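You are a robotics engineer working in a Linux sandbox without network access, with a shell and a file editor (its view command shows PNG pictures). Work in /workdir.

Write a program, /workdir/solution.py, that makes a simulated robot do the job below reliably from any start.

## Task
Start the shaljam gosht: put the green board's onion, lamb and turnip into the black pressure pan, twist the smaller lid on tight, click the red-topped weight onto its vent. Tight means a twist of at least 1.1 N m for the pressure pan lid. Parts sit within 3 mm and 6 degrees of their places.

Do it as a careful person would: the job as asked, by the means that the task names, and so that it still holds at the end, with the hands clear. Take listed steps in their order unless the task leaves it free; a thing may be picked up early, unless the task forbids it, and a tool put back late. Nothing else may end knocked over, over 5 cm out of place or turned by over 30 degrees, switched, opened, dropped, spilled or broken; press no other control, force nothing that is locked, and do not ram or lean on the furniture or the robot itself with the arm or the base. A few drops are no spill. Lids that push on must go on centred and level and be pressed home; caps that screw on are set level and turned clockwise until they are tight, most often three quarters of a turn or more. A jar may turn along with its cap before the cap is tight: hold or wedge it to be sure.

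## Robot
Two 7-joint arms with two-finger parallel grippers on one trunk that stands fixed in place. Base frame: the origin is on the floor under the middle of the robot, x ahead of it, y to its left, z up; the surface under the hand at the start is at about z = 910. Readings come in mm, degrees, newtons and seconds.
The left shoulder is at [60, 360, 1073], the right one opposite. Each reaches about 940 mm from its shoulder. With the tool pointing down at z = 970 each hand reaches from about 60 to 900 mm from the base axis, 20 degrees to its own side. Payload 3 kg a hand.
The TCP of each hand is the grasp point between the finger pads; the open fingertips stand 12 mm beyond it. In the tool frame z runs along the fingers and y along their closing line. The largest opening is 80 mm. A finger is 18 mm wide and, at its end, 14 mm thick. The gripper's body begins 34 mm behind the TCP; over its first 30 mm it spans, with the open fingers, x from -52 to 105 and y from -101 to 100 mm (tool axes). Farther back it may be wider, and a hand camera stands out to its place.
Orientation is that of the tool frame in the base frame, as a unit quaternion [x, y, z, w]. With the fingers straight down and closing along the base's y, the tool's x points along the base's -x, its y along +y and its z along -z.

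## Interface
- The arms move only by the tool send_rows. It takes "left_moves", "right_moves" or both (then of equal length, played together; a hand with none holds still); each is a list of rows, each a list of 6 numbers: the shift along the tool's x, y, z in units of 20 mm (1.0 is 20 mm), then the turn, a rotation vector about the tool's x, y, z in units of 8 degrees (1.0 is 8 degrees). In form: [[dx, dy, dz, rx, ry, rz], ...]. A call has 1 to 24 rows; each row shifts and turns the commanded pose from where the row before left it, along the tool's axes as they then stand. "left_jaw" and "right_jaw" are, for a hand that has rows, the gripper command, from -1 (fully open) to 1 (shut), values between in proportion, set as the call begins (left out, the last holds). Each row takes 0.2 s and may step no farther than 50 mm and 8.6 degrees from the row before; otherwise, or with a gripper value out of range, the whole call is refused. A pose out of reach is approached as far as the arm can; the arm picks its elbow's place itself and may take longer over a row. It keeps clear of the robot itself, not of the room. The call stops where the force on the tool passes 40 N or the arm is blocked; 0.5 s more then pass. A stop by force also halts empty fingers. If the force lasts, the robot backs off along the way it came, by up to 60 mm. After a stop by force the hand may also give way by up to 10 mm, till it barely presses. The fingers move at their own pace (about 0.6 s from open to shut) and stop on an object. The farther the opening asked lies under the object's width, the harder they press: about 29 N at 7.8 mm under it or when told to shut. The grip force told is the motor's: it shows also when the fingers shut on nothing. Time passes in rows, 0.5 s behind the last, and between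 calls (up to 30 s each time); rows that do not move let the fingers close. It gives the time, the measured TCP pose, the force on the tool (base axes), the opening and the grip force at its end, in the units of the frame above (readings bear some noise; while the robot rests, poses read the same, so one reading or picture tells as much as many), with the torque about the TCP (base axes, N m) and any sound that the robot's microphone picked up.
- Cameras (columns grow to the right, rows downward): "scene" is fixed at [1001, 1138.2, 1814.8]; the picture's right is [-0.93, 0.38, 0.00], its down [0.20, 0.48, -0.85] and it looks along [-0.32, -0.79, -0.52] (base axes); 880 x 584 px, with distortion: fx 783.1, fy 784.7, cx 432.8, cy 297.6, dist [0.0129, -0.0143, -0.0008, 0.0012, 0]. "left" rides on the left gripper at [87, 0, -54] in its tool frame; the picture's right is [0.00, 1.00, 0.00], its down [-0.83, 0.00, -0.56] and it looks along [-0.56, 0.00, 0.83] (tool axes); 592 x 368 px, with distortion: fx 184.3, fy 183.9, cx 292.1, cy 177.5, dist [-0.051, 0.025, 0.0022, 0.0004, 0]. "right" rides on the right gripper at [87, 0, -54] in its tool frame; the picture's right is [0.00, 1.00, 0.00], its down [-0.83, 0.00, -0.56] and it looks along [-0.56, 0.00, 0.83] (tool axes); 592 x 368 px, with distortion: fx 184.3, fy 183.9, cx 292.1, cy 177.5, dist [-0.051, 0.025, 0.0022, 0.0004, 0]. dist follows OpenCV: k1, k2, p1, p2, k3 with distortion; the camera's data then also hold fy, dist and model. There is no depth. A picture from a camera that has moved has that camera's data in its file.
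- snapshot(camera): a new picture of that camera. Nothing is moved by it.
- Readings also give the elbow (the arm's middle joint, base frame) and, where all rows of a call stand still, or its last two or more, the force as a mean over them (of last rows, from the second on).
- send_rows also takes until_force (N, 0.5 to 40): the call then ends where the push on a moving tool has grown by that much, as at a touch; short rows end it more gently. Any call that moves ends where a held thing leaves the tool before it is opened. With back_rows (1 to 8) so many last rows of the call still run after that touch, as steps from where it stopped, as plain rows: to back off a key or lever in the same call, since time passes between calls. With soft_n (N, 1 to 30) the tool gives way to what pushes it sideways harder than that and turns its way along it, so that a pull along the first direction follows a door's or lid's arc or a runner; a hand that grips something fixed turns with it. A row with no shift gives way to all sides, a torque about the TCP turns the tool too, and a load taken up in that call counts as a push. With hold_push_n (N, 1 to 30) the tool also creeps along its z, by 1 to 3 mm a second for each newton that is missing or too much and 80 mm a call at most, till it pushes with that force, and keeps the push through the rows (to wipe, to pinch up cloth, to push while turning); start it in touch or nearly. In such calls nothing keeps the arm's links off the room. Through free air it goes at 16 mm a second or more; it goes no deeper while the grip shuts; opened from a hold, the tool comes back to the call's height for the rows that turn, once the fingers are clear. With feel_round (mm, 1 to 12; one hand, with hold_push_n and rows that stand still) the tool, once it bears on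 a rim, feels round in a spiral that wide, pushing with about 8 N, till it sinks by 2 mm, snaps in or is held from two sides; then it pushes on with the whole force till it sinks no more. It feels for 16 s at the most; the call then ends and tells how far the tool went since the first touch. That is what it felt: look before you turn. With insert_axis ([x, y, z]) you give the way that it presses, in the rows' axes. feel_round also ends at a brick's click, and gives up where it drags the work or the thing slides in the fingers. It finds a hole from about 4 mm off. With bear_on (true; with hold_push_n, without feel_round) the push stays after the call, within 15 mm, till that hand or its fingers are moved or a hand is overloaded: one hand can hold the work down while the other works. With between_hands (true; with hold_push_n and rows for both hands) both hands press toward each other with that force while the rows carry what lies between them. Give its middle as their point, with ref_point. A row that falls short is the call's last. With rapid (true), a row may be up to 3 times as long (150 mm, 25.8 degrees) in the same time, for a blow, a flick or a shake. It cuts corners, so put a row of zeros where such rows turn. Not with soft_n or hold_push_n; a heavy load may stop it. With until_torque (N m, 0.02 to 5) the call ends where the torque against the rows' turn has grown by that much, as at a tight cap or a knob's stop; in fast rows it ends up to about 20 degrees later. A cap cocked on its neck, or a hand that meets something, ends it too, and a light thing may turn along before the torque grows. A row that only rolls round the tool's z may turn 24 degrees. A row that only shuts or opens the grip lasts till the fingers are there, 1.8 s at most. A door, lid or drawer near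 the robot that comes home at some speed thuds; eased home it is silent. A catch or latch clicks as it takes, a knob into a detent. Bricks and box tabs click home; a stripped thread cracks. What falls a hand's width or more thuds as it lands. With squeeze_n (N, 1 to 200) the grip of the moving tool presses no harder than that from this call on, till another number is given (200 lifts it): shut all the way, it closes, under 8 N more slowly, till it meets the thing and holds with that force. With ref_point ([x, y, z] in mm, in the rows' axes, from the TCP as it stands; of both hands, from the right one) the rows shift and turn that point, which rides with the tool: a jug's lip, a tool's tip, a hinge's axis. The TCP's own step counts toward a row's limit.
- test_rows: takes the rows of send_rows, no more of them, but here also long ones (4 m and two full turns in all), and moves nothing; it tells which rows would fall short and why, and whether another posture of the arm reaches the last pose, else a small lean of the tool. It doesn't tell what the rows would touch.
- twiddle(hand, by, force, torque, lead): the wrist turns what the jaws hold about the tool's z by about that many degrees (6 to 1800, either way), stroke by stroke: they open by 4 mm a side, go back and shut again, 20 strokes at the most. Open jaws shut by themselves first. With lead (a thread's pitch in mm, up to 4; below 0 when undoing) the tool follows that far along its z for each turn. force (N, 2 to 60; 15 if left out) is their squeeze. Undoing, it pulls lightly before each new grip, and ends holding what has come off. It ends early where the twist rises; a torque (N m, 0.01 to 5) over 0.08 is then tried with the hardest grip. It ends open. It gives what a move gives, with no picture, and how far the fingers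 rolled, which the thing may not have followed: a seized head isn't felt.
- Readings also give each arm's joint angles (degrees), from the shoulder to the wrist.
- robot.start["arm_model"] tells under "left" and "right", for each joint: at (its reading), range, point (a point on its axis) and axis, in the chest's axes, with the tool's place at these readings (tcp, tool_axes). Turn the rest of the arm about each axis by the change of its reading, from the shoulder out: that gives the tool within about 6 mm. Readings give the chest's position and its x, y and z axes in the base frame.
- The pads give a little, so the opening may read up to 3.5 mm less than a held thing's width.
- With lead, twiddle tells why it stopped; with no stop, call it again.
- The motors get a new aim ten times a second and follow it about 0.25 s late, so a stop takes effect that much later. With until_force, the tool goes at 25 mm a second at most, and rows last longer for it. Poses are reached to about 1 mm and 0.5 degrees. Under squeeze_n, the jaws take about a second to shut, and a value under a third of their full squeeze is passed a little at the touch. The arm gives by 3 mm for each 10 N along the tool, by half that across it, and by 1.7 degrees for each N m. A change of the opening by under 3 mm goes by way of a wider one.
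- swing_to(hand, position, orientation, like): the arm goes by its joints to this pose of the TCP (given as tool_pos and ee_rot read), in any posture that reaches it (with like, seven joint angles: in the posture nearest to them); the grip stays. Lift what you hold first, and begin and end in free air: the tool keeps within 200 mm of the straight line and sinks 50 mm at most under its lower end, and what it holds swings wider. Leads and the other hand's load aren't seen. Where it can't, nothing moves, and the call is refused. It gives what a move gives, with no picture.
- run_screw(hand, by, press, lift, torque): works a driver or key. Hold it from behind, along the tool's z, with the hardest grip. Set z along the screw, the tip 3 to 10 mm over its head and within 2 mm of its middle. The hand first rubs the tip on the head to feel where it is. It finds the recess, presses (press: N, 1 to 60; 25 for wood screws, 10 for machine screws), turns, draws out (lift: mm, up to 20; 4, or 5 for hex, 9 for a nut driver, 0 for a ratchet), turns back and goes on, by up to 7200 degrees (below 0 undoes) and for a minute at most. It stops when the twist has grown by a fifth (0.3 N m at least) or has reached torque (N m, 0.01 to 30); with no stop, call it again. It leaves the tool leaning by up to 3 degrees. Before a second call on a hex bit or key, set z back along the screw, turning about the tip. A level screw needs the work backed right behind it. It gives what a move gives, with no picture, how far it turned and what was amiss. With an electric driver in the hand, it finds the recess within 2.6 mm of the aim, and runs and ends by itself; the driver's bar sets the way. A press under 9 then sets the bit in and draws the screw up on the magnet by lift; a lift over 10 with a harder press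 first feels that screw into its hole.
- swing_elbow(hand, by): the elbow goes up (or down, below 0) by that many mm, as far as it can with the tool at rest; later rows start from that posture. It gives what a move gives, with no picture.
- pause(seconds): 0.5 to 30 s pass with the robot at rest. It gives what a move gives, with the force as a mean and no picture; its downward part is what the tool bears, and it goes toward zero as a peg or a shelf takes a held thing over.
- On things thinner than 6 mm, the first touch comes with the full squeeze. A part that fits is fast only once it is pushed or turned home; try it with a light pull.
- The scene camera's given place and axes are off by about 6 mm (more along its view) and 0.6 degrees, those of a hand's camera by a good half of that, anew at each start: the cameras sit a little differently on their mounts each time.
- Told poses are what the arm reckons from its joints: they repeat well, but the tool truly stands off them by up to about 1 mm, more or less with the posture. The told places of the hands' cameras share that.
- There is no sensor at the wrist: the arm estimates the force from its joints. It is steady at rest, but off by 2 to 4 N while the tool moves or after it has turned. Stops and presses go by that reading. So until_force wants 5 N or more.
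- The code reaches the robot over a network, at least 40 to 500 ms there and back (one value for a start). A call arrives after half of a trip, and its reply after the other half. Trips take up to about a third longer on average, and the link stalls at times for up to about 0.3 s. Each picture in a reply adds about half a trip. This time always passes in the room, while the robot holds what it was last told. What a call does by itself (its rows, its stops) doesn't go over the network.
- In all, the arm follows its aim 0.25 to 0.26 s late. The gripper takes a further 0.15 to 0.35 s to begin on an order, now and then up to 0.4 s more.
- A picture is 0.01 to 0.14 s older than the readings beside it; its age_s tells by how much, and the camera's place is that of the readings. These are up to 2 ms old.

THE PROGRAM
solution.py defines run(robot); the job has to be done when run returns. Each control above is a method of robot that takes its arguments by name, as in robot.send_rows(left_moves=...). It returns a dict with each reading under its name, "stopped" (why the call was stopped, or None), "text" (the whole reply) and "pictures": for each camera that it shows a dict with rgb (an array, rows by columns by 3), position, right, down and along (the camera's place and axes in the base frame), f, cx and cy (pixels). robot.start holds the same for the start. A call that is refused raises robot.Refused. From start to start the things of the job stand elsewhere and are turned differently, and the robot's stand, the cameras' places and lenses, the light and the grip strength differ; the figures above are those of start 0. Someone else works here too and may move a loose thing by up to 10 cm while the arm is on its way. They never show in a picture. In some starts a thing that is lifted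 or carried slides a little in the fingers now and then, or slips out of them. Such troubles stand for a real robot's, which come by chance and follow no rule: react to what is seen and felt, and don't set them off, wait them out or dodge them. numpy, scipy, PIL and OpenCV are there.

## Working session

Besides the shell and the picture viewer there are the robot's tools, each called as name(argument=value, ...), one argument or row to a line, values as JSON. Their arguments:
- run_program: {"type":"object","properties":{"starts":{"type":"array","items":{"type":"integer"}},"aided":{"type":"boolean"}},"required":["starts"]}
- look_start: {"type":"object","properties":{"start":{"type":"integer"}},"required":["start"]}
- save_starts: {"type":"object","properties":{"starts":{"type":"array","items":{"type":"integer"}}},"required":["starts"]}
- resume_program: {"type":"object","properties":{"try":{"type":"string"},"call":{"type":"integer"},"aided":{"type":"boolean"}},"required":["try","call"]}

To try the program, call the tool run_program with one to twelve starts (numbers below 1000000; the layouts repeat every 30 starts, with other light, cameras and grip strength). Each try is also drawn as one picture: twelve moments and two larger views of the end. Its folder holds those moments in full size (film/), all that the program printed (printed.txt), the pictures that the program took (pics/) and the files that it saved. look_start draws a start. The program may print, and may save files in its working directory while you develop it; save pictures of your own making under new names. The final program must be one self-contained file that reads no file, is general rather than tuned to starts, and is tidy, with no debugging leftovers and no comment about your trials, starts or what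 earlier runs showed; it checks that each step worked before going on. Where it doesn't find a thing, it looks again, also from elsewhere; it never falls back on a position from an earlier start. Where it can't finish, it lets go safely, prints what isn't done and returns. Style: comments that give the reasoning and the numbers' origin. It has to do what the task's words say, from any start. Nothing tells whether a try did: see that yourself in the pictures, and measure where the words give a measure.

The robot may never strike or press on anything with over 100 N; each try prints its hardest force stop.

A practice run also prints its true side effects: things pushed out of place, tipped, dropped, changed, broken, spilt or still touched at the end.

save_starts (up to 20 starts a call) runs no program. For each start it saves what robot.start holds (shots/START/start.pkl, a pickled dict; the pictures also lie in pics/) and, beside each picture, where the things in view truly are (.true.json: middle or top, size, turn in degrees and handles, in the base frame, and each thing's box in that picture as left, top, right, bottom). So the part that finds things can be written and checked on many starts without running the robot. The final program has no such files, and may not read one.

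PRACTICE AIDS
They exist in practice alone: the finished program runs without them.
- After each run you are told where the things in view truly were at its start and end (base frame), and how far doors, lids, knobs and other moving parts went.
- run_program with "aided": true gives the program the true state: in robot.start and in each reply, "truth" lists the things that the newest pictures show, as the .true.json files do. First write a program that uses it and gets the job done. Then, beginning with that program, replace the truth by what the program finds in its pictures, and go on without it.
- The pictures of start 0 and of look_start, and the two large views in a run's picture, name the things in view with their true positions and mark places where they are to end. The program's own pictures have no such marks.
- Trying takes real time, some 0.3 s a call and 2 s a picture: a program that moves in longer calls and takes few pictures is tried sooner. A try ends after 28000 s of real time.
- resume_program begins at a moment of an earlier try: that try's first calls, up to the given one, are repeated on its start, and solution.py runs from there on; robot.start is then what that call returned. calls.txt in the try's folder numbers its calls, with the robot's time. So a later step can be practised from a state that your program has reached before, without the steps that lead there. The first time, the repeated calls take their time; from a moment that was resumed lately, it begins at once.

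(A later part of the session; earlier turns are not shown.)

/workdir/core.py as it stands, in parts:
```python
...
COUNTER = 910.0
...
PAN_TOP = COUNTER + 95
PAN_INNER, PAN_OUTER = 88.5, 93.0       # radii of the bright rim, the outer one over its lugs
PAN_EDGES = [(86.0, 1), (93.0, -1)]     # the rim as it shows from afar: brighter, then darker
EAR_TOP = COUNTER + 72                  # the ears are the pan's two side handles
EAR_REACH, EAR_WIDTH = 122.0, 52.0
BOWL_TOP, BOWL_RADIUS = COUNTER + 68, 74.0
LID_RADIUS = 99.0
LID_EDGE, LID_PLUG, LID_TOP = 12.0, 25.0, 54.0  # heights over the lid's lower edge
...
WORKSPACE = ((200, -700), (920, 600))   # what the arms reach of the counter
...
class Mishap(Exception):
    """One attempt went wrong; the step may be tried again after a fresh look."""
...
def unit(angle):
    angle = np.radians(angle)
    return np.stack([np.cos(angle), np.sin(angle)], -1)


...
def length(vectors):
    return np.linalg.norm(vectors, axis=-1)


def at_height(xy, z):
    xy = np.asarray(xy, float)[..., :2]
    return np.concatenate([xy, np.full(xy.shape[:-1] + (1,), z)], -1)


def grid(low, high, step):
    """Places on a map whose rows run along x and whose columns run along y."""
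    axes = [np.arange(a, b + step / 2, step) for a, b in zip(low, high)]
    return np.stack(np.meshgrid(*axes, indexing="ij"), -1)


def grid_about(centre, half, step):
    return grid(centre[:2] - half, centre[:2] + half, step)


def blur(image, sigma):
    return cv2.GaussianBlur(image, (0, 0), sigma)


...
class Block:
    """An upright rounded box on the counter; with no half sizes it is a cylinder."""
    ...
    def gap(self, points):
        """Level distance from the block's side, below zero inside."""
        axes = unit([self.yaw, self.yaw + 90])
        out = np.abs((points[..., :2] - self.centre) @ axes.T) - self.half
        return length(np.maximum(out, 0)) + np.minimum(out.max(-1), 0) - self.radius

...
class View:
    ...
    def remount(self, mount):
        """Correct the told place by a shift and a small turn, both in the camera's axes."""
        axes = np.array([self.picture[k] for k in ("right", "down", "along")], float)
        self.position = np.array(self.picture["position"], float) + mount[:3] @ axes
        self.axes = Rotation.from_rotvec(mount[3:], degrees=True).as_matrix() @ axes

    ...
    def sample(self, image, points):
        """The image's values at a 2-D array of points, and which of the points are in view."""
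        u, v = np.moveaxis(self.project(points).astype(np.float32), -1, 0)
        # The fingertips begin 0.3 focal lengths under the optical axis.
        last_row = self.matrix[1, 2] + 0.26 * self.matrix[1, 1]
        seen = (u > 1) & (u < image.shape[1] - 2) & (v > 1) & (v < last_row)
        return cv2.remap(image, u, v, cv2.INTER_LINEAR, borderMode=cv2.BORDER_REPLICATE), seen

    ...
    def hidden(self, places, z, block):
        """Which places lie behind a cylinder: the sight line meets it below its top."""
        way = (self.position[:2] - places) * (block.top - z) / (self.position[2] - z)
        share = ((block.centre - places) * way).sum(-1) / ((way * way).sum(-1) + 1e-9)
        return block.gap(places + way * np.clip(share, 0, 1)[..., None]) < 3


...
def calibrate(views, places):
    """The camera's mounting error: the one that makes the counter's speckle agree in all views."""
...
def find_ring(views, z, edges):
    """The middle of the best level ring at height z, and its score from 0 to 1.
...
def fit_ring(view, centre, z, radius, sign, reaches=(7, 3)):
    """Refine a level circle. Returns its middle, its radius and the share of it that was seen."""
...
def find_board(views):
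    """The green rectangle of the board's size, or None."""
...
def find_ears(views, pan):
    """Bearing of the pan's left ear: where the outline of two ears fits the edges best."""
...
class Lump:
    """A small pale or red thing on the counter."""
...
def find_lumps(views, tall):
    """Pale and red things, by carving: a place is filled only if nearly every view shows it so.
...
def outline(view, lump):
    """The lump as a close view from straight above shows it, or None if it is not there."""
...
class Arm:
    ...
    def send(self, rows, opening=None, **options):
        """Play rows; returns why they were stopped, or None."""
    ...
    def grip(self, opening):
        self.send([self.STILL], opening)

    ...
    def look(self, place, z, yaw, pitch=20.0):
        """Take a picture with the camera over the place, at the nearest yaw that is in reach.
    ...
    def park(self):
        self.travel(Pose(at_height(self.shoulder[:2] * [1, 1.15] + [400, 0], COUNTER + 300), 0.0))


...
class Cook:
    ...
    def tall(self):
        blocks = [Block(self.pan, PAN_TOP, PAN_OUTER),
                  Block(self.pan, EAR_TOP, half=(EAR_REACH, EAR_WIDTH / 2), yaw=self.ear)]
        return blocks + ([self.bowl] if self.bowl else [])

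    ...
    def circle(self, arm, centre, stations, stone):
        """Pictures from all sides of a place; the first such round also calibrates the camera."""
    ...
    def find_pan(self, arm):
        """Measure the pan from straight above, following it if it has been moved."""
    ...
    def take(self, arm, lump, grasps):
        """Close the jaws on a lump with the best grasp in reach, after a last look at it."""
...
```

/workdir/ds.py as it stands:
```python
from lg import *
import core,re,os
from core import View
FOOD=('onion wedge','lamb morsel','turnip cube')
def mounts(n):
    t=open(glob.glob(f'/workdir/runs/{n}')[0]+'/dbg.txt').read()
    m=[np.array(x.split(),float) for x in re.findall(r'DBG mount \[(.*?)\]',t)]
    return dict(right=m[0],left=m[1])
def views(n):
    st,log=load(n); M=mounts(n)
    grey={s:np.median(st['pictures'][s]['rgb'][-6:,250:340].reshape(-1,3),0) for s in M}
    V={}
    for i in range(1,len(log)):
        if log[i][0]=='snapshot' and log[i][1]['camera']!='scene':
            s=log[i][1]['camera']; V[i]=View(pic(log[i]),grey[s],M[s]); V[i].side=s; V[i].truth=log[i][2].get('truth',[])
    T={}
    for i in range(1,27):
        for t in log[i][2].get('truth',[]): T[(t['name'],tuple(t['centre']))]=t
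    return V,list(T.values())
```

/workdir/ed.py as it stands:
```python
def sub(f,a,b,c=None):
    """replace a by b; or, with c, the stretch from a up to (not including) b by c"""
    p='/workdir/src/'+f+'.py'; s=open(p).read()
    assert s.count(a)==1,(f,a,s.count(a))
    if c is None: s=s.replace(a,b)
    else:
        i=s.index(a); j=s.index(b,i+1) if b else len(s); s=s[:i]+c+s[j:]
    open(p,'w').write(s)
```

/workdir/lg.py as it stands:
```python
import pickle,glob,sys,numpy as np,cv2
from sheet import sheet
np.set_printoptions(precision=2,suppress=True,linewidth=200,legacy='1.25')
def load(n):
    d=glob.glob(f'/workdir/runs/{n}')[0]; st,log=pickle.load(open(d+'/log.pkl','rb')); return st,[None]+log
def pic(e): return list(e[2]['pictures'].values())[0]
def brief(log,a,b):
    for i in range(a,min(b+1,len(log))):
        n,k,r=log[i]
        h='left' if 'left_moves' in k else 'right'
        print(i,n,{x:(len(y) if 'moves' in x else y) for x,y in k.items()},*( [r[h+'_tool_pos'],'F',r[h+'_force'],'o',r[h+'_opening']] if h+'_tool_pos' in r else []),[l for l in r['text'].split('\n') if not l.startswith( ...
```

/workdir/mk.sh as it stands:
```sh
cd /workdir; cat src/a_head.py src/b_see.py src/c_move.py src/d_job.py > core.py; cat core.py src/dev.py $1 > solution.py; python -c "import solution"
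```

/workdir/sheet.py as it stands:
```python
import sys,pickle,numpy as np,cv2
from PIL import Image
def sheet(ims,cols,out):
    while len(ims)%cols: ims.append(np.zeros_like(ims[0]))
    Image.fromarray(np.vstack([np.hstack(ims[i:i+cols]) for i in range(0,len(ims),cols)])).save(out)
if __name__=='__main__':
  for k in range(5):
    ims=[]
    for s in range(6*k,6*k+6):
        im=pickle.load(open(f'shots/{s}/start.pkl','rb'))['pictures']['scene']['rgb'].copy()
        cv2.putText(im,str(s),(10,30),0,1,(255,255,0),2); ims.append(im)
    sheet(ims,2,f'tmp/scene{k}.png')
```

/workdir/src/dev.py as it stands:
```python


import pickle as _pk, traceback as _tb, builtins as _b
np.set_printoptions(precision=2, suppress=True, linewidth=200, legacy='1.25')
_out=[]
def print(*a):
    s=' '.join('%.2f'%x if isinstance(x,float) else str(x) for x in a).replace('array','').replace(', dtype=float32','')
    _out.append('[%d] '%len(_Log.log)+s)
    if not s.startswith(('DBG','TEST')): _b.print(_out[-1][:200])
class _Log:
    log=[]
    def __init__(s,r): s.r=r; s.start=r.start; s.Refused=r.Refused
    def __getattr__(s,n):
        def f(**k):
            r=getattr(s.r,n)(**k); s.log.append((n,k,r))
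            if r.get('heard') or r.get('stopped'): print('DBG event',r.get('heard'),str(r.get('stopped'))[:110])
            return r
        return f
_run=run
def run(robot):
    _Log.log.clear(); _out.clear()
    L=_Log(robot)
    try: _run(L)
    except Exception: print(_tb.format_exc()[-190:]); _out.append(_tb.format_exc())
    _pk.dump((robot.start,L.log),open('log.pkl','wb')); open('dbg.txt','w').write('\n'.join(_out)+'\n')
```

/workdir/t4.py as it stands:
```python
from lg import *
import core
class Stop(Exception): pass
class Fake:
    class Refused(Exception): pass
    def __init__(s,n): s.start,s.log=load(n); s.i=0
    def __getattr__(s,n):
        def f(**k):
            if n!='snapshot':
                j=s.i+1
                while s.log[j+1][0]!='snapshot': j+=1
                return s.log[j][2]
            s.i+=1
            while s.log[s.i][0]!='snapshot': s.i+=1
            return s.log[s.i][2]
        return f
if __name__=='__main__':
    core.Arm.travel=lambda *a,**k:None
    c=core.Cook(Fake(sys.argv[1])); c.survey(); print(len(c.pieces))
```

View /workdir/tmp.png

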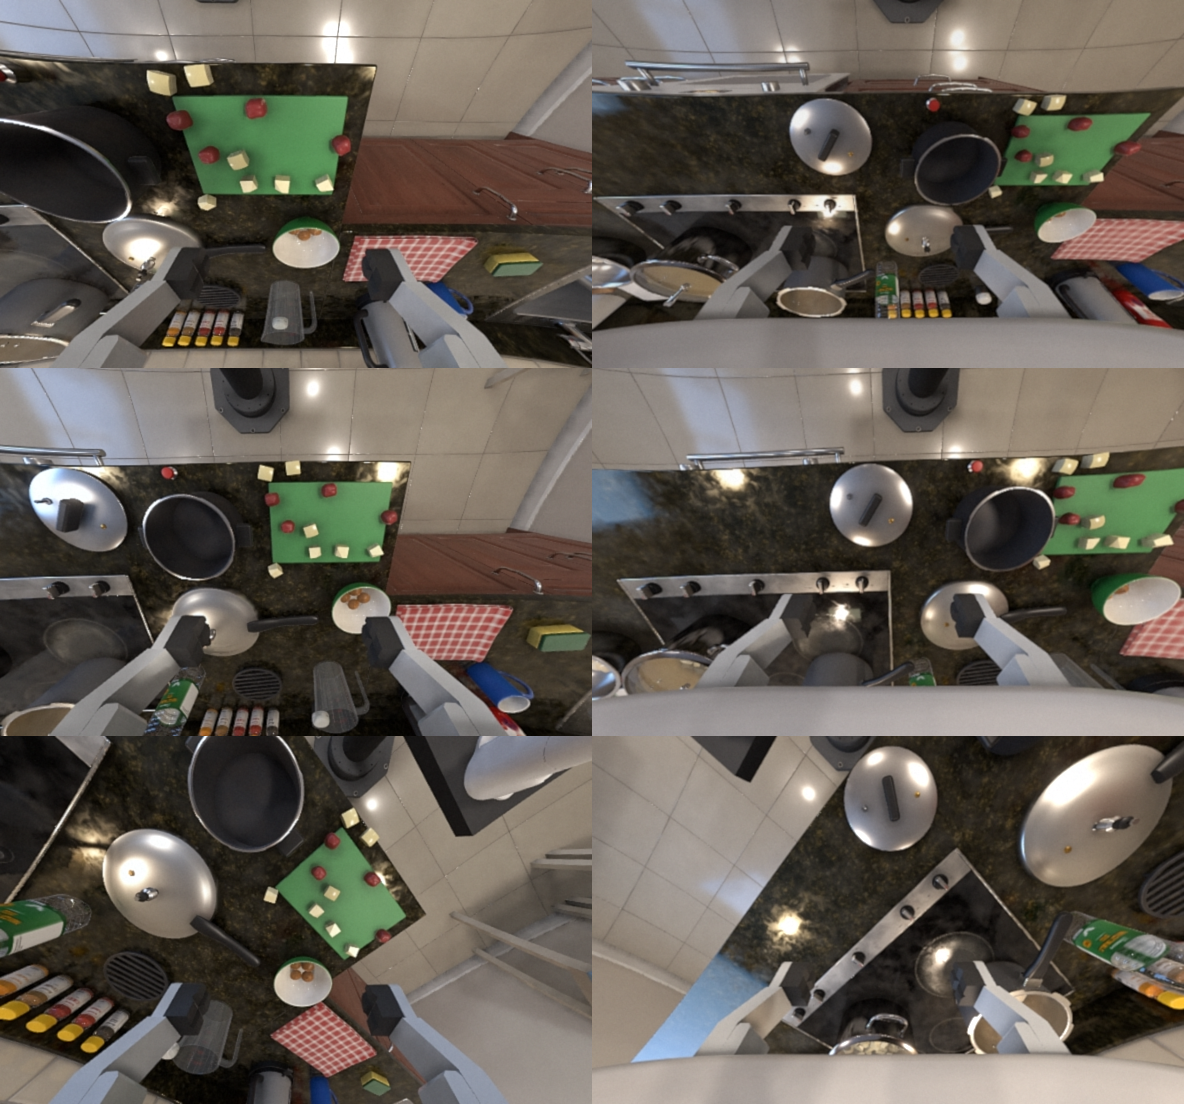

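```bash
cd /workdir && cat > pl.py <<'E'
import numpy as np,cv2
C=dict(y=(0,190,220),g=(0,150,0),m=(200,0,200),r=(0,0,255),k=(0,0,0),b=(255,0,0),c=(200,200,0))
class Ax:
    def __init__(s,a):
        s.a=a; s.im=np.full((420,600,3),255,np.uint8)
        for x in np.linspace(a[0],a[1],11):
            u=s.p(x,0)[0]; cv2.line(s.im,(u,0),(u,420),(220,)*3); cv2.putText(s.im,'%.2f'%x,(u,415),0,.35,(0,0,0))
        for y in np.linspace(a[2],a[3],11):
            v=s.p(0,y)[1]; cv2.line(s.im,(0,v),(600,v),(220,)*3); cv2.putText(s.im,'%.2f'%y,(0,v),0,.35,(0,0,0))
    def p(s,x,y): a=s.a; return int((x-a[0])/(a[1]-a[0])*600),int(420-(y-a[2])/(a[3]-a[2])*420)
    def plot(s,X,Y,c,ms=0):
        for x,y in zip(X,Y):
            if np.isfinite(x+y): cv2.circle(s.im,s.p(x,y),1,C[c[0]],-1)
E
sed -i 's/^import matplotlib.*/from pl import */; s/^fig,ax=.*/ax=np.array([[Ax([0,2,-.2,.5]),Ax([.7,1.4,.4,1.2])],[Ax([0,2,.1,1.1]),Ax([.1,1.1,.5,1.5])]])/; /^ax\[0,0\].axis/d; /^for a in ax/d; s/^plt.tight.*/cv2.imwrite("tmp.png",np.vstack([np.hstack([a.im for a in r]) for r in ax]))/' t5.py; python t5.py 2>&1 | tail -3
```

```text
(no output)
```

View /workdir/tmp.png

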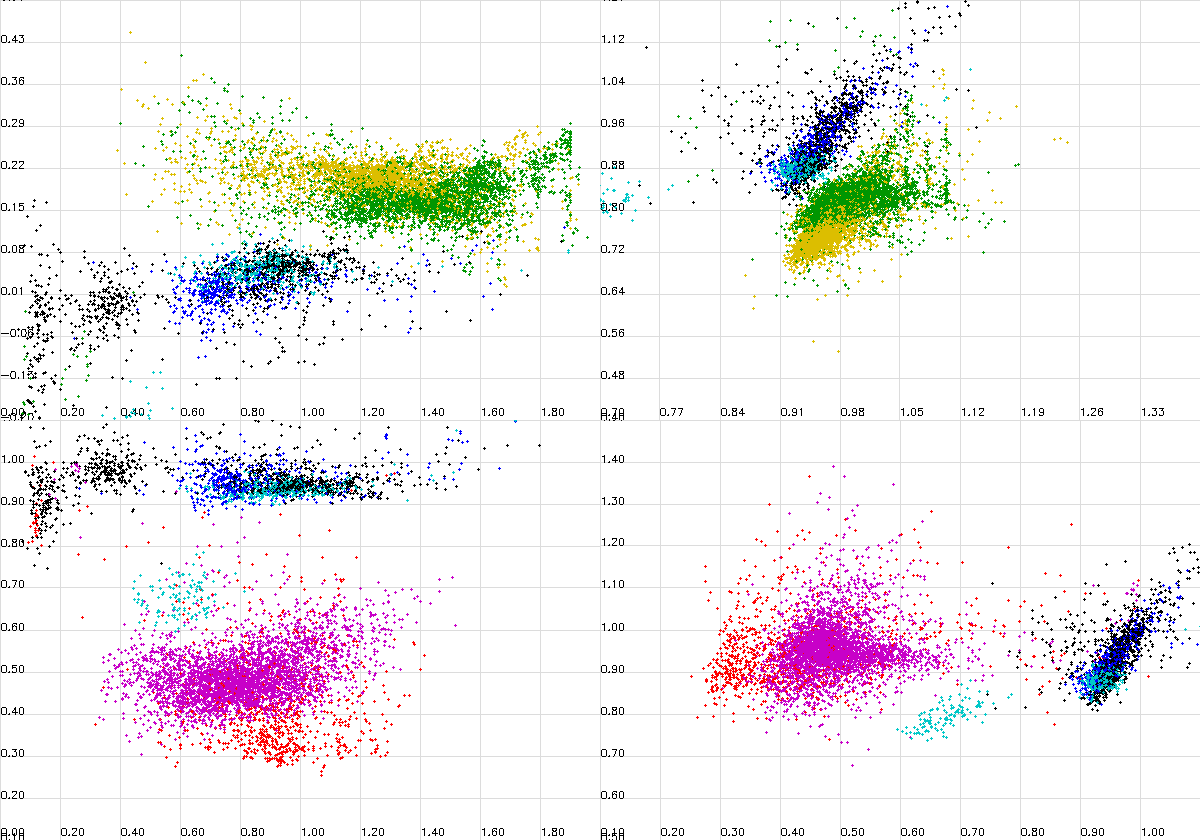

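```bash
cd /workdir && cat > t6.py <<'E'
from ds import *
for n in [f'013_start{s}' for s in range(120,132) if s!=128]+['012_start28','012_start9','012_start6','011_start4']:
    V,T=views(n); st,_=load(n); out=[]
    for side in ('left','right'):
        F=[];B=[]
        for i,v in V.items():
            if i>26 or v.side!=side: continue
            im=cv2.GaussianBlur(v.rgb,(0,0),1); r,g,b=np.moveaxis(im,-1,0); Y=(2*g-r-b)/(g+1e-6)
            m=(g>.6)&(g<1.3)&(g>.85*r)&(g<1.2*r); m[220:]=0
            if i<5: B=Y[m]
            for t in T:
                if t['name']=='turnip cube':
                    y,seen=v.sample(Y,core.at_height(core.grid_about(np.array(t['centre']),6,3),t['centre'][2])); F+=list(y[seen])
        out+= [side,np.percentile(B,[50,90]),np.percentile(F,[10,50]),(v.picture['rgb'][-1,300]/v.rgb[-1,300]).round()]
    print(n,*out)
E
python t6.py
```

```text
013_start120 left [0.04 0.06] [0.13 0.16] [142. 136. 141.] right [0.02 0.12] [0.11 0.17] [142. 136. 141.]
013_start121 left [0.04 0.06] [0.11 0.18] [129. 122. 121.] right [0.04 0.09] [0.18 0.21] [129. 122. 121.]
013_start122 left [0.04 0.07] [0.17 0.19] [136. 132. 141.] right [0.04 0.1 ] [0.18 0.21] [136. 132. 141.]
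013_start123 left [0.04 0.07] [0.16 0.17] [180. 165. 158.] right [0.04 0.09] [0.06 0.18] [180. 165. 158.]
013_start124 left [0.05 0.07] [0.17 0.24] [171. 158. 158.] right [0.04 0.08] [0.18 0.24] [171. 158. 158.]
013_start125 left [0.04 0.06] [0.13 0.16] [133. 130. 131.] right [0.01 0.06] [0.11 0.15] [133. 130. 131.]
013_start126 left [0.03 0.06] [0.14 0.16] [165. 156. 147.] right [0.03 0.06] [0.13 0.17] [165. 156. 147.]
013_start127 left [0.02 0.04] [0.13 0.16] [171. 157. 134.] right [-0.05  0.07] [0.11 0.15] [171. 157. 134.]
013_start129 left [0.05 0.08] [0.15 0.16] [118. 116. 114.] right [0.   0.11] [0.12 0.15] [118. 116. 114.]
013_start130 left [0.04 0.06] [0.15 0.17] [180. 162. 158.] right [0.04 0.11] [0.15 0.19] [180. 162. 158.]
013_start131 left [0.03 0.06] [0.16 0.17] [168. 157. 153.] right [0.05 0.08] [0.16 0.18] [168. 157. 153.]
012_start28 left [0.02 0.04] [0.12 0.14] [149. 143. 137.] right [0.03 0.06] [0.12 0.16] [149. 143. 137.]
012_start9 left [0.03 0.05] [0.14 0.16] [147. 137. 128.] right [0.   0.13] [0.14 0.16] [147. 137. 128.]
012_start6 left [0.03 0.05] [0.14 0.15] [144. 133. 124.] right [0.04 0.08] [0.15 0.17] [144. 133. 124.]
011_start4 left [0.06 0.08] [0.18 0.21] [154. 138. 128.] right [0.07 0.1 ] [0.19 0.22] [154. 138. 128.]
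```

```bash
cd /workdir && python - <<'E'
from ed import sub
sub('b_see','# Colour classes go by','def match_speckle','''# Colour classes go by ratios, which shade leaves alone. Green over red is about 1.6 on the board,
# 1.0 on onion and turnip, 0.5 on lamb and 0.35 on the weight's cap; the counter reads about 0.25.

def is_green(rgb):
    r, g, b = np.moveaxis(rgb, -1, 0)
    return (g > 1.3 * r) & (g > 1.25 * b) & (g > 0.3)


def creaminess(rgb):
    """Excess green, which warm or cold light leaves alone: 0.04 on floor and steel, 0.18 on food."""
    return 2 - (rgb[..., 0] + rgb[..., 2]) / (rgb[..., 1] + 1e-6)


def is_pale(rgb):
    r, g, b = np.moveaxis(rgb, -1, 0)
    return (r > 0.42) & (g > 0.85 * r) & (g < 1.25 * r) & ((creaminess(rgb) > 0.1) | (g > 1.35))


def is_red(rgb):
    """The last test leaves out the cupboard's wood, which is yellower."""
    r, g, b = np.moveaxis(rgb, -1, 0)
    return (r > 0.25) & (g < 0.72 * r) & (b < 0.75 * r) & (g - b < 0.25 * (r - g))


''')
sub('b_see','def find_lumps','def outline','''def find_lumps(views, tall, has_colour):
    """Things of one colour, by carving: a place is filled only if nearly every view shows it so.

    That removes the lamps' glare, which wanders from view to view, and whatever lies below the
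    counter. 19 mm over the counter the cut passes through pieces both on and off the board.
    """
    step, z = 2.0, COUNTER + 19
    places = grid(*WORKSPACE, step)
    looks, filled, colours = 0, 0, []
    for view in views:
        rgb, seen = view.colours(places, z)
        seen &= length(places - view.position[:2]) < 1.3 * (view.position[2] - z)
        for block in tall:
            seen &= ~view.hidden(places, z, block)
        mask = ndimage.binary_closing(has_colour(blur(rgb, 0.7)), iterations=2)
        looks, filled = looks + seen, filled + (ndimage.binary_dilation(mask) & seen)
        colours.append((view.colours(places, z + 8)[0], seen))
    solid = ndimage.binary_opening((looks >= 2) & (filled >= 0.8 * looks), np.ones((4, 4)))
    labels, count = ndimage.label(solid)
    lumps = []
    for label in range(1, count + 1):
        cells = labels == label
        core = ndimage.binary_erosion(cells)
        rgb = np.median(np.concatenate([top[seen & core] for top, seen in colours]), 0)
        lumps.append(Lump(places[cells], cells.sum() * step ** 2, rgb))
    return lumps


''')
E
sh mk.sh
cat > t7.py <<'E'
from ds import *
from core import *
import sys
names=sorted(os.path.basename(p) for a in sys.argv[1:] for p in glob.glob('runs/'+a))
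for n in names:
    try: V,T=views(n)
    except IndexError: continue
    W=[v for i,v in V.items() if i<=26]
    board=find_board(W); pan,ps=find_ring(W,PAN_TOP,PAN_EDGES); ear=find_ears(W,pan); bowl,bs=find_ring(W,BOWL_TOP,[(BOWL_RADIUS,-1)])
    lid,_=find_ring(W,COUNTER+LID_EDGE,[(LID_RADIUS,-1)])
    scr=[Block(pan+s*100*unit(ear),EAR_TOP,32) for s in (1,-1)]+[Block(pan,PAN_TOP,PAN_OUTER),Block(bowl,BOWL_TOP,BOWL_RADIUS+3)]
    L=find_lumps(W,scr,is_pale)+find_lumps(W,scr,is_red)
    used=set();A=[];E=[]; wh={}
    for t in T:
        if t['name'] in FOOD+('vent weight',):
            l=min(L,key=lambda l:length(l.centre-t['centre'][:2])); e=length(l.centre-t['centre'][:2])
            if e>12: print('   MISS',t['name'],t['centre']); continue
            used.add(l)
            if t['name'] in FOOD: A.append(l.area);E.append(e); wh.setdefault(t['name'][0],[]).append(l.rgb[1]/l.rgb[0] if l.red else l.whiteness)
            else: w=(l.area,round(e,1),round(l.rgb[1]/l.rgb[0],2))
    print(n,len(A),min(A),max(A),'err %.1f'%max(E),'w',w,*[f'{k} {min(v):.2f}-{max(v):.2f}' for k,v in wh.items()])
    print('     false',[(tuple(int(x) for x in l.centre-board.centre),int(l.area),'R' if l.red else 'P') for l in L if l not in used and l.area>120])
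E
python t7.py '011*' '012*' '013*'
```

```text
011_start4 11 572.0 1240.0 err 3.2 w (372.0, 3.2, 0.32) o 0.73-0.75 l 0.48-0.54 t 0.81-0.83
     false []
012_start28 11 656.0 1672.0 err 3.6 w (436.0, 1.8, 0.33) o 0.76-0.79 l 0.48-0.52 t 0.81-0.85
     false []
012_start6 11 640.0 1328.0 err 3.5 w (392.0, 2.3, 0.44) o 0.77-0.78 l 0.49-0.52 t 0.82-0.87
     false [((-66, -646), 404, 'P'), ((-49, -662), 140, 'P')]
012_start9 11 604.0 1560.0 err 4.0 w (336.0, 0.9, 0.32) o 0.74-0.77 l 0.45-0.51 t 0.79-0.84
     false []
013_start120 11 644.0 1348.0 err 4.1 w (452.0, 1.5, 0.38) o 0.74-0.75 l 0.49-0.53 t 0.79-0.82
     false [((-11, -706), 176, 'P')]
013_start121 11 544.0 1484.0 err 5.2 w (368.0, 3.0, 0.4) o 0.74-0.80 l 0.47-0.48 t 0.82-0.84
     false [((-129, -722), 312, 'P'), ((-35, 153), 144, 'P'), ((-10, -687), 404, 'P')]
013_start122 11 540.0 1328.0 err 3.8 w (340.0, 1.6, 0.34) o 0.72-0.82 l 0.47-0.49 t 0.79-0.81
     false [((168, -653), 456, 'P')]
013_start123 11 640.0 1276.0 err 2.3 w (464.0, 0.8, 0.34) o 0.75-0.76 l 0.48-0.53 t 0.82-0.85
     false [((-113, -729), 332, 'P'), ((-50, -661), 160, 'P'), ((-5, -692), 668, 'P')]
013_start124 11 556.0 1576.0 err 5.2 w (356.0, 2.9, 0.39) o 0.74-0.75 l 0.49-0.54 t 0.82-0.87
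     false [((-20, -678), 636, 'P')]
013_start125 11 592.0 1348.0 err 3.6 w (268.0, 1.5, 0.35) o 0.73-0.74 l 0.46-0.52 t 0.78-0.81
     false [((179, -671), 800, 'P')]
013_start126 11 636.0 1280.0 err 3.8 w (416.0, 3.7, 0.37) o 0.76-0.77 l 0.47-0.50 t 0.82-0.87
     false []
013_start127 11 604.0 1232.0 err 5.1 w (336.0, 0.4, 0.36) o 0.75-0.77 l 0.48-0.49 t 0.79-0.82
     false []
013_start129 11 656.0 1532.0 err 2.5 w (372.0, 2.9, 0.38) o 0.75-0.79 l 0.50-0.54 t 0.80-0.84
     false [((-230, -646), 1956, 'P'), ((-24, -696), 1052, 'P'), ((322, -408), 592, 'P')]
013_start130 11 596.0 1360.0 err 3.8 w (352.0, 2.5, 0.34) o 0.73-0.77 l 0.47-0.49 t 0.77-0.83
     false [((-22, -694), 400, 'P')]
013_start131 11 648.0 1312.0 err 3.8 w (328.0, 1.7, 0.36) o 0.73-0.83 l 0.48-0.51 t 0.79-0.81
     false []
```

```bash
cd /workdir && cat > t8.py <<'E'
from ds import *
from core import *
import sys
names=sorted(os.path.basename(p) for a in sys.argv[1:] for p in glob.glob('runs/'+a))
for n in names:
    try: V,T=views(n)
    except IndexError: continue
    W=[v for i,v in V.items() if i<=26]
    board=find_board(W); pan,ps=find_ring(W,PAN_TOP,PAN_EDGES)
    best=max(((find_ring(W,COUNTER+z,[(r,-1)]),r,z) for r in (110,113,116,119) for z in (8,16)),key=lambda x:x[0][1])
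    L=find_lumps([v for v in W if v.side=='left'],[Block(pan,PAN_TOP,PAN_OUTER)],is_pale); wh={}
    for t in T:
        if t['name'] in ('onion wedge','turnip cube'):
            l=min(L,key=lambda l:length(l.centre-t['centre'][:2])); wh.setdefault(t['name'][0],[]).append(creaminess(l.rgb))
    print(n,best[0][0]-board.centre,'%.2f'%best[0][1],best[1:],*[f'{k} {np.sort(np.array(v)*100).round(1)}' for k,v in wh.items()])
E
python t8.py '011*' '012*' '013*'
```

```text
011_start4 [ 286.5 -332.5] 0.60 (119, 16) o [21.8 23.6 24.9] t [20.1 20.5 22.4 24.7]
012_start28 [ 286.  -330.5] 0.64 (119, 16) o [15.9 17.  20.3] t [11.2 14.5 14.8 18.7]
012_start6 [ 284. -330.] 0.51 (113, 8) o [19.3 19.9 21. ] t [14.3 16.5 17.2 18.6]
012_start9 [ 279.84 -341.49] 0.58 (119, 16) o [18.8 20.6 20.8] t [15.5 15.7 17.1 19. ]
013_start120 [ 286.5 -330. ] 0.62 (119, 16) o [21.1 21.4 23.5] t [12.7 14.3 19.  20.2]
013_start121 [ 290.46 -326.  ] 0.62 (119, 8) o [13.2 20.3 21.8] t [17.3 17.7 19.5 19.6]
013_start122 [ 277.24 -331.01] 0.64 (119, 8) o [16.6 21.3 22.9] t [18.1 18.5 22.  22.1]
013_start123 [ 286.5 -332.5] 0.64 (116, 8) o [21.  21.9 22.7] t [15.9 16.6 18.3 19.5]
013_start124 [ 284.  -329.5] 0.60 (119, 16) o [20.8 23.4 23.8] t [19.7 21.1 23.2 24.1]
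013_start125 [ 288.5 -335. ] 0.59 (119, 16) o [21.7 22.2 23.1] t [17.1 18.6 18.9 20.6]
013_start126 [ 284. -330.] 0.51 (113, 8) o [18.8 19.9 21.2] t [14.3 15.9 16.8 18.1]
013_start127 [ 291. -334.] 0.56 (119, 16) o [18.4 18.5 18.9] t [15.  15.6 18.8 18.8]
013_start129 [ 281.93 -339.55] 0.56 (119, 8) o [20.  20.7 22.3] t [15.8 17.  18.8 19.8]
013_start130 [ 282.06 -333.53] 0.60 (119, 16) o [20.6 21.  21.8] t [15.1 18.  18.8 19. ]
013_start131 [ 284. -335.] 0.48 (116, 16) o [13.7 21.2 22. ] t [16.6 17.8 18.4 20.2]
```

```bash
cd /workdir && cat > t8.py <<'E'
from ds import *
from core import *
import sys
names=sorted(os.path.basename(p) for a in sys.argv[1:] for p in glob.glob('runs/'+a))
R=[]
for n in names:
    try: V,T=views(n)
    except IndexError: continue
    W=[v for i,v in V.items() if i<=26 and v.side=='left']
    F={}
    for t in T:
        if t['name'] in ('onion wedge','turnip cube'):
            c=np.array(t['centre']); px=[]
            for v in W:
                if length(c[:2]-v.position[:2])<1.3*(v.position[2]-929):
                    rgb,seen=v.colours(grid_about(c,10,2),937); px.append(rgb[seen&is_pale(rgb)])
            r,g,b=np.concatenate(px).T
            F.setdefault(t['name'][0],[]).append([np.percentile(b/g-k*g/r,p) for p in (10,25,50) for k in (0,.3,.6)])
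    R.append((np.min(F['t'],0)-np.max(F['o'],0))*100); print(n,R[-1].round(1), (np.sort(np.array(F['o'])[:,3])*100).round(1),(np.sort(np.array(F['t'])[:,3])*100).round(1))
E
python t8.py '011*' '012*' '013*'
```

```text
011_start4 [7.2 5.1 3.2 6.7 5.6 4.  5.7 4.8 3.4] [72.6 73.3 74. ] [80.7 80.9 81.7 82.8]
012_start28 [4.1 4.1 4.  4.7 4.4 4.2 5.5 5.  4.7] [74.6 75.7 76.8] [81.5 82.7 83.  85.1]
012_start6 [5.5 4.9 4.2 5.1 4.6 4.  4.2 3.8 3.5] [75.1 76.3 76.4] [81.6 82.1 83.4 85.8]
012_start9 [3.4 3.3 3.2 4.2 4.1 4.1 5.3 4.6 3.7] [73.1 73.5 73.9] [78.1 79.4 80.9 82.5]
013_start120 [5.3 4.8 4.3 5.3 4.6 3.9 5.1 4.6 3.7] [72.5 73.6 74.1] [79.4 81.2 81.7 82.3]
013_start121 [ 2.5  0.5 -1.4  1.6  0.2 -1.4  2.2  0.5 -1.3] [71.8 73.4 79.3] [80.9 81.7 82.3 83.9]
013_start122 [-2.  -2.6 -4.2 -3.2 -3.3 -3.3 -3.2 -3.  -3.4] [71.3 72.3 82.4] [79.2 80.4 80.7 81.7]
013_start123 [6.4 5.3 4.  7.1 6.1 5.1 7.2 6.1 5. ] [73.1 73.7 74.9] [82.  82.1 82.6 84.2]
013_start124 [ 6.4  3.7 -0.2  6.1  3.4 -0.1  6.   3.8  0.6] [73.9 74.  74.4] [80.5 81.3 81.4 82.7]
013_start125 [4.2 3.7 3.5 5.1 4.7 4.1 4.  4.4 4.1] [72.  72.5 73.4] [78.5 78.9 79.7 80.2]
013_start126 [6.3 5.7 4.7 5.9 5.4 4.6 4.9 4.7 4. ] [73.8 74.4 74.8] [80.7 80.9 82.4 86.2]
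013_start127 [3.2 3.6 1.8 2.9 3.4 1.9 3.8 3.8 2.6] [72.3 74.  74.3] [77.3 79.3 80.6 81.4]
013_start129 [2.9 2.9 2.9 4.4 4.4 4.1 4.3 4.  3.7] [75.  75.1 75.4] [79.8 79.9 82.  83.2]
013_start130 [4.3 4.  2.7 4.5 4.2 3.8 4.3 3.7 3.1] [72.  72.5 72.9] [77.3 78.4 78.8 79. ]
013_start131 [-4.6 -3.9 -4.2 -3.6 -3.3 -4.3 -2.7 -3.4 -4.3] [72.5 73.3 81.3] [77.7 78.8 80.6 81. ]
```

```bash
cd /workdir && python - <<'E'
from ed import sub
sub('b_see','''    if lump.red:
        mask = is_red(rgb)
''','    # Glare or floor','''    mask = ndimage.binary_fill_holes(ndimage.binary_closing(lump.matches(rgb), iterations=3))
''')
sub('b_see','''    def width(self, angle):
''','''    def matches(self, rgb):
        return is_red(rgb) if self.red else is_pale(rgb)

    def width(self, angle):
''')
E
sh mk.sh
cat > t9.py <<'E'
from ds import *
from core import *
import sys
names=sorted(os.path.basename(p) for a in sys.argv[1:] for p in glob.glob('runs/'+a))
ims=[]
for n in names:
    try: V,T=views(n)
    except IndexError: continue
    W=[v for i,v in V.items() if i<=26]
    pan,ps=find_ring(W,PAN_TOP,PAN_EDGES); ear=find_ears(W,pan); bowl,bs=find_ring(W,BOWL_TOP,[(BOWL_RADIUS,-1)])
    scr=[Block(pan+s*100*unit(ear),EAR_TOP,32) for s in (1,-1)]+[Block(pan,PAN_TOP,PAN_OUTER),Block(bowl,BOWL_TOP,BOWL_RADIUS+3)]
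    L=find_lumps(W,scr,is_pale)+find_lumps(W,scr,is_red)
    for i,v in V.items():
        if i<=26: continue
        l=min(L,key=lambda l:length(l.centre-v.position[:2])); t=min(T,key=lambda t:length(l.centre-t['centre'][:2]))
        o=outline(v,l); P=grid_about(l.centre,40,.8); im=np.clip(v.colours(P,COUNTER+28)[0]*150,0,255).astype(np.uint8).copy()
        if o is not None:
            m=np.zeros(P.shape[:2],np.uint8); ij=np.round((o.cells-P[0,0])/.8).astype(int).clip(0,100); m[ij[:,0],ij[:,1]]=1
            cv2.drawContours(im,cv2.findContours(m,0,1)[0],-1,(0,0,255),1); e=o.centre-t['centre'][:2]
            cv2.putText(im,'%s %.0f %.0f'%(n[-3:],*e),(1,10),0,.35,(0,255,255)); cv2.putText(im,'%d'%o.area,(1,97),0,.35,(0,255,255))
        ims.append(im)
sheet(ims,12,'tmp.png')
E
python t9.py '013*'
```

```text
(no output)
```

View /workdir/tmp.png

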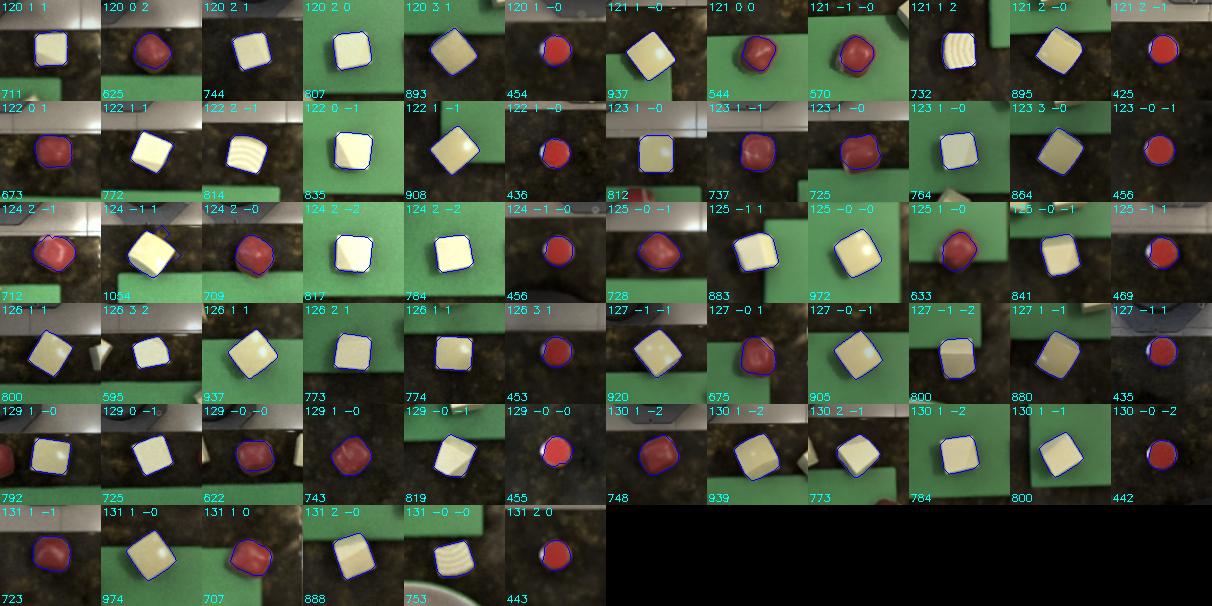

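```bash
cd /workdir && cat > tr.py <<'E'
"""troubles in an aided log: things that moved on their own, or in the fingers"""
from lg import *
import os
from scipy.spatial.transform import Rotation as R
def key(t): return (t['name'],tuple(t['size']))
def troubles(n):
    st,log=load(n); last={}; held={}
    for i in range(1,len(log)):
        c,k,r=log[i]
        if 'left_tool_pos' not in r or 'truth' not in r: continue
        seen={}
        for t in r['truth']: seen.setdefault(key(t),[]).append(t)
        for K,ts in seen.items():
            for t in ts:
                p=np.array(t['centre']); near=[h for h in('left','right') if np.linalg.norm(p-r[h+'_tool_pos'])<35]
                if near:
                    h=near[0]
                    if r[h+'_gripper_force']>5:
                        q=R.from_quat(r[h+'_ee_rot']).inv().apply(p-r[h+'_tool_pos'])
                        if K in held and (np.linalg.norm(q-held[K][0])>1.8 or ('ent' in K[0] or 'lid' in K[0]) and abs(t['tilt']-held[K][1])>1): print('  ',i,'SLIDE',K[0],(q-held[K][0]).round(1),'tilt',held[K][1],t['tilt'],'z',p[2]); held[K]=(q,t['tilt'])
                        held.setdefault(K,(q,t['tilt']))
                    else: held.pop(K,None)
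                    last.setdefault(K,[]).append((i,p)); continue
                if len(ts)==1 and K[0] not in('onion wedge','turnip cube'): held.pop(K,None)
                pan=[v[-1][1] for kk,v in last.items() if kk[0]=='black pressure pan']
                if pan and K[0] in ('onion wedge','lamb morsel','turnip cube') and np.linalg.norm((p-pan[0])[:2])<85: continue
                old=last.setdefault(K,[])
                if old and i>26:
                    j,o=min(old[::-1],key=lambda e:np.linalg.norm(e[1]-p))
                    if np.linalg.norm(o-p)>5: print('  ',i,'MOVED',K[0],o,'(%d)->'%j,p,'tilt',t['tilt'],'L',r['left_tool_pos'],'R',r['right_tool_pos'])
                old.append((i,p))
        for h in ('left','right'):
            if k.get(h+'_jaw',1)<1:
                for K in list(held):
                    if (K[0] in('onion wedge','turnip cube','lamb morsel'))==(h=='left'): held.pop(K)
if __name__=='__main__':
    for n in sorted(os.path.basename(p) for a in sys.argv[1:] for p in glob.glob('runs/'+a)): print(n); troubles(n)
E
python tr.py '011*' '012*'; python - <<'E'
from lg import *
st,log=load('012_start6')
print([ (log[i][0],len(log[i][2].get('truth',[])), 'left_tool_pos' in log[i][2]) for i in range(27,42)])
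E
```

```text
011_start4
[('send_rows', 16, True), ('snapshot', 16, False), ('test_rows', 16, False), ('send_rows', 16, True), ('snapshot', 16, False), ('send_rows', 16, True), ('send_rows', 16, True), ('send_rows', 16, True), ('send_rows', 16, True), ('snapshot', 16, False), ('send_rows', 16, True), ('send_rows', 16, True), ('send_rows', 16, True), ('send_rows', 16, True), ('send_rows', 16, True)]Traceback (most recent call last):
  File "/workdir/tr.py", line 37, in <module>
    for n in sorted(os.path.basename(p) for a in sys.argv[1:] for p in glob.glob('runs/'+a)): print(n); troubles(n)
                                                                                                        ~~~~~~~~^^^
  File "/workdir/tr.py", line 12, in troubles
    for t in r['truth']: seen.setdefault(key(t),[]).append(t)
                                         ~~~^^^
  File "/workdir/tr.py", line 5, in key
    def key(t): return (t['name'],tuple(t['size']))
                                        ~^^^^^^^^
KeyError: 'size'
```

```bash
cd /workdir && sed -i "s/tuple(t\['size'\])/tuple(t.get('size',()))/" tr.py; python tr.py '011*' '012*' | cut -c1-200
```

```text
011_start4
012_start28Traceback (most recent call last):
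  File "/workdir/tr.py", line 37, in <module>
    for n in sorted(os.path.basename(p) for a in sys.argv[1:] for p in glob.glob('runs/'+a)): print(n); troubles(n)
                                                                                                        ~~~~~~~~^^^
  File "/workdir/tr.py", line 30, in troubles
    if np.linalg.norm(o-p)>5: print('  ',i,'MOVED',K[0],o,'(%d)->'%j,p,'tilt',t['tilt'],'L',r['left_tool_pos'],'R',r['right_tool_pos'])
                                                                              ~^^^^^^^^
KeyError: 'tilt'
```

```bash
cd /workdir && sed -i "s/'tilt',t\['tilt'\],'L'/'tilt',t.get('tilt'),'L'/" tr.py; python tr.py '011*' '012*' | cut -c1-200; grep -n "Looking" -B3 -A3 runs/012_start6/dbg.txt | cut -c1-250
```

```text
011_start4
012_start28
   211 MOVED whistle weight [795.   0. 973.] (210)-> [796.  -5. 973.] tilt None L [749.6, 106.1, 956.8] R [459.6, -414.7, 1209.5]
012_start6
   268 SLIDE pressure pan lid [-2.4  0.1 -0.3] tilt 0 0 z 1021.0
   275 SLIDE pressure pan lid [-2.4  0.7  0.6] tilt 0 0 z 1020.0
012_start9
   136 SLIDE lamb morsel [-1.   1.2  1. ] tilt 0 1 z 1005.0
   148 SLIDE lamb morsel [-1.7 -0.   0.5] tilt 0 10 z 1041.0
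21-[135] DBG rim [-0.56  0.33] 88.30 0.45
22-[146] DBG piece [650.79 232.05] 663.68 1068.00 Pose(position=([650.79, 232.05, 934.  ]), yaw=-46.21099960112795, pitch=0) 28.37 29.80
23-[149] DBG rim [ 0.35 -0.11] 86.87 0.31
24:[155] Looking again: a piece is not where it was seen
25-[163] DBG overview Block(centre=([596., 120.]), top=919.0, radius=0.0, half=(101.99998474121094, 139.99996948242188), yaw=0.0, wall=inf) [ 622.5 -210. ] 0.71 [ 585.  -467.5] 0.76
26-[185] DBG survey [ 623.92 -210.24] 0.73 91.00 [805. 205.] 0.84
27-[185] DBG lumps [(([394., 106.]), 1308.0, ([0.99, 0.92, 0.82])), (([ 412., -206.]), 1300.0, ([1.34, 1.38, 1.35])), (([426., 137.]), 164.0, ([1.01, 0.95, 0.86])), (([448., 135.]), 212.0, ([0.95, 0.88, 0.78])), (([470., 110.]), 988.0, ([1.32, 1.3 , 
```

```bash
cd /workdir && python - <<'E'
from ed import sub
sub('a_head','''LID_RADIUS = 99.0
''','''SPARE_TOP, SPARE_RADIUS = COUNTER + 40, 117.0   # the larger lid, which stays where it is
LID_RADIUS = 99.0
''')
sub('d_job','''    def tall(self):''','''    def find_pan(self, arm):''','''    def tall(self):
        return [Block(self.pan, PAN_TOP, PAN_OUTER),
                Block(self.pan, EAR_TOP, half=(EAR_REACH, EAR_WIDTH / 2), yaw=self.ear, foot=EAR_TOP - 14),
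                *self.bystanders]

    def overview(self):
        """Find the big things from high up, from further places if one of them is missing."""
        for x, y in ((480, 230), (600, 130), (400, 330)):
            views = [self.left.look(np.array([x, y]), COUNTER + 450, 0, 13),
                     self.right.look(np.array([x, y - 460]), COUNTER + 450, 0, 13)]
            self.board = find_board(views[:1])
            # Each view is searched by itself: before calibration the two disagree by up to 20 mm.
            (self.pan, pan_score), (self.lid, lid_score) = (
                max((find_ring([view], z, edges) for view in views), key=lambda found: found[1])
                for z, edges in ((PAN_TOP, PAN_EDGES), (COUNTER + LID_EDGE, [(LID_RADIUS, -1)])))
            print("DBG overview", self.board and self.board.centre, self.pan, pan_score, self.lid, lid_score)
            if self.board and pan_score > 0.35 and lid_score > 0.5:
                return views
        raise Mishap("the board, the pan and the lid were not all found")

    def circle(self, arm, distant, centre, stations, stone):
        """Pictures from all sides of a place; the first such round also calibrates the camera."""
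        views = [arm.look(centre + [x, y], COUNTER + height, yaw, pitch)
                 for x, y, height, yaw, pitch in stations]
        if arm.mount is None:
            arm.mount = calibrate(views, grid(centre + stone[0], centre + stone[1], 1.25))
            print("DBG mount", arm.mount)
        if arm.mount is None:
            raise Mishap(f"the {arm.side} camera could not be calibrated")
        distant.remount(arm.mount)
        return views + [distant]

    def survey(self):
        distant = self.overview()
        views = self.circle(self.right, distant[1], (self.pan + self.lid) / 2,
                            [(-60, 200, 320, -60, 10), (-170, 40, 290, 0, 0), (20, 0, 210, 0, 20),
                             (0, -200, 260, 90, 0), (110, 30, 290, 175, 0)], ([-180, -330], [130, 300]))
        self.right.park()
        views += self.circle(self.left, distant[0], self.board.centre,
                             [(0, -150, 270, 85, 0), (-150, -30, 270, 0, 0), (-40, -150, 300, 0, 20),
                              (0, 130, 270, -90, 0), (130, -30, 270, -175, 0)], ([-170, -300], [300, 170]))
        self.pan, score = find_ring(views, PAN_TOP, PAN_EDGES)
        self.pan = fit_ring(views[0], self.pan, PAN_TOP, PAN_INNER, 1)[0]
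        self.ear = find_ears(views, self.pan)
        self.bystanders = []
        for z, top, radius in ((BOWL_TOP, BOWL_TOP, BOWL_RADIUS), (COUNTER + LID_EDGE, SPARE_TOP, SPARE_RADIUS)):
            centre, score = find_ring(views, z, [(radius, -1)])
            print("DBG bystander", centre, score)
            if score > 0.35:
                self.bystanders.append(Block(centre, top, radius + 3))
        lid = Block(self.lid, COUNTER + LID_PLUG, LID_RADIUS + 8)
        lumps = [lump for colour in (is_pale, is_red) for lump in find_lumps(views, self.tall() + [lid], colour)
                 if 150 < lump.area < 3000
                 and (self.board.gap(lump.centre) < 150 or length(lump.centre - self.pan) < 320)]
        print("DBG lumps", [(lump.centre.round(), lump.area, lump.rgb.round(2)) for lump in lumps])
        # The weight's cap is a purer red than lamb, and half as large.
        caps = [lump for lump in lumps if lump.red and lump.area < 650]
        self.weight = min(caps, key=lambda lump: lump.area * lump.rgb[1] / lump.rgb[0], default=None)
        self.pieces = [lump for lump in lumps if lump is not self.weight and lump.area > 400
                       and (lump.red or creaminess(lump.rgb) > 0.1)
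                       and all(length(lump.centre - place) > 8 for place in self.ignored)]

''')
sub('d_job','self.board = self.bowl = self.pan','self.board = self.pan')
sub('d_job','self.ignored = []','self.ignored, self.bystanders = [], []')
sub('a_head','''    wall: float = np.inf    # thickness, if it is hollow
''','''    wall: float = np.inf    # thickness, if it is hollow
    foot: float = COUNTER   # its underside, if it overhangs
''')
sub('a_head','''        return np.maximum(np.maximum(gap, -gap - self.wall), points[..., 2] - self.top)''','''        return np.max([gap, -gap - self.wall, points[..., 2] - self.top, self.foot - points[..., 2]], 0)''')
sub('a_head','foot: float = COUNTER   #','foot: float = -np.inf   #')
sub('b_see','''    def hidden(self''','''

# Colour classes''','''    def hidden(self, places, z, block):
        """Which places at height z lie behind the block: their sight line passes through it."""
        slope = (self.position[:2] - places) / (self.position[2] - z)
        return np.any([block.gap(places + slope * (height - z)) < 3
                       for height in np.linspace(max(z, block.foot), block.top, 4)], 0)
''')
sub('d_job','''        arm.grip(0)
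        return grasp''','''        arm.grip(0, squeeze)
        return grasp''')
sub('d_job','def take(self, arm, lump, grasps):','def take(self, arm, lump, grasps, squeeze):')
sub('d_job','self.take(arm, piece, grasps)','self.take(arm, piece, grasps, GENTLE)')
sub('d_job','self.take(arm, cap, grasps)','self.take(arm, cap, grasps, FIRM)')
sub('d_job','if (is_red(rgb) if lump.red else is_pale(rgb)).mean()','if lump.matches(rgb).mean()')
sub('c_move','''    def grip(self, opening):
        self.send([self.STILL], opening)''','''    def grip(self, opening, squeeze=FIRM):
        self.send([self.STILL], opening, squeeze_n=squeeze)''')
sub('a_head','''CLEAR = PAN_TOP + 40 ''','''GENTLE, FIRM = 14.0, 200.0              # squeezes in N: raw lamb is soft; 200 lifts the limit
CLEAR = PAN_TOP + 40 ''')
E
sh mk.sh; time python t4.py 013_start129 | cut -c1-300
```

```text
DBG overview [447.78 229.04] [395. -75.] 0.553112804889679 [ 432.5 -390. ] 0.8852466344833374
DBG mount [-1.13 -2.03  7.27  0.49 -0.16  0.09]
DBG mount [ 3.13  3.24 -3.29  0.16  0.08  0.46]
DBG bystander [652.5 305. ] 0.8478302359580994
DBG bystander [ 730.  -112.5] 0.5531429052352905
DBG lumps [(array([322., 272.]), 1348.0, array([1.25, 1.22, 0.94], dtype=float32)), (array([323., 163.]), 1112.0, array([1.42, 1.42, 1.19], dtype=float32)), (array([333., 341.]), 1540.0, array([0.98, 0.98, 0.77], dtype=float32)), (array([396., 343.]), 1304.0, array([1.23, 1.2 , 0.91], dtype=float32)
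11
real	0m12.917s
user	0m11.273s
sys	0m1.896s
```

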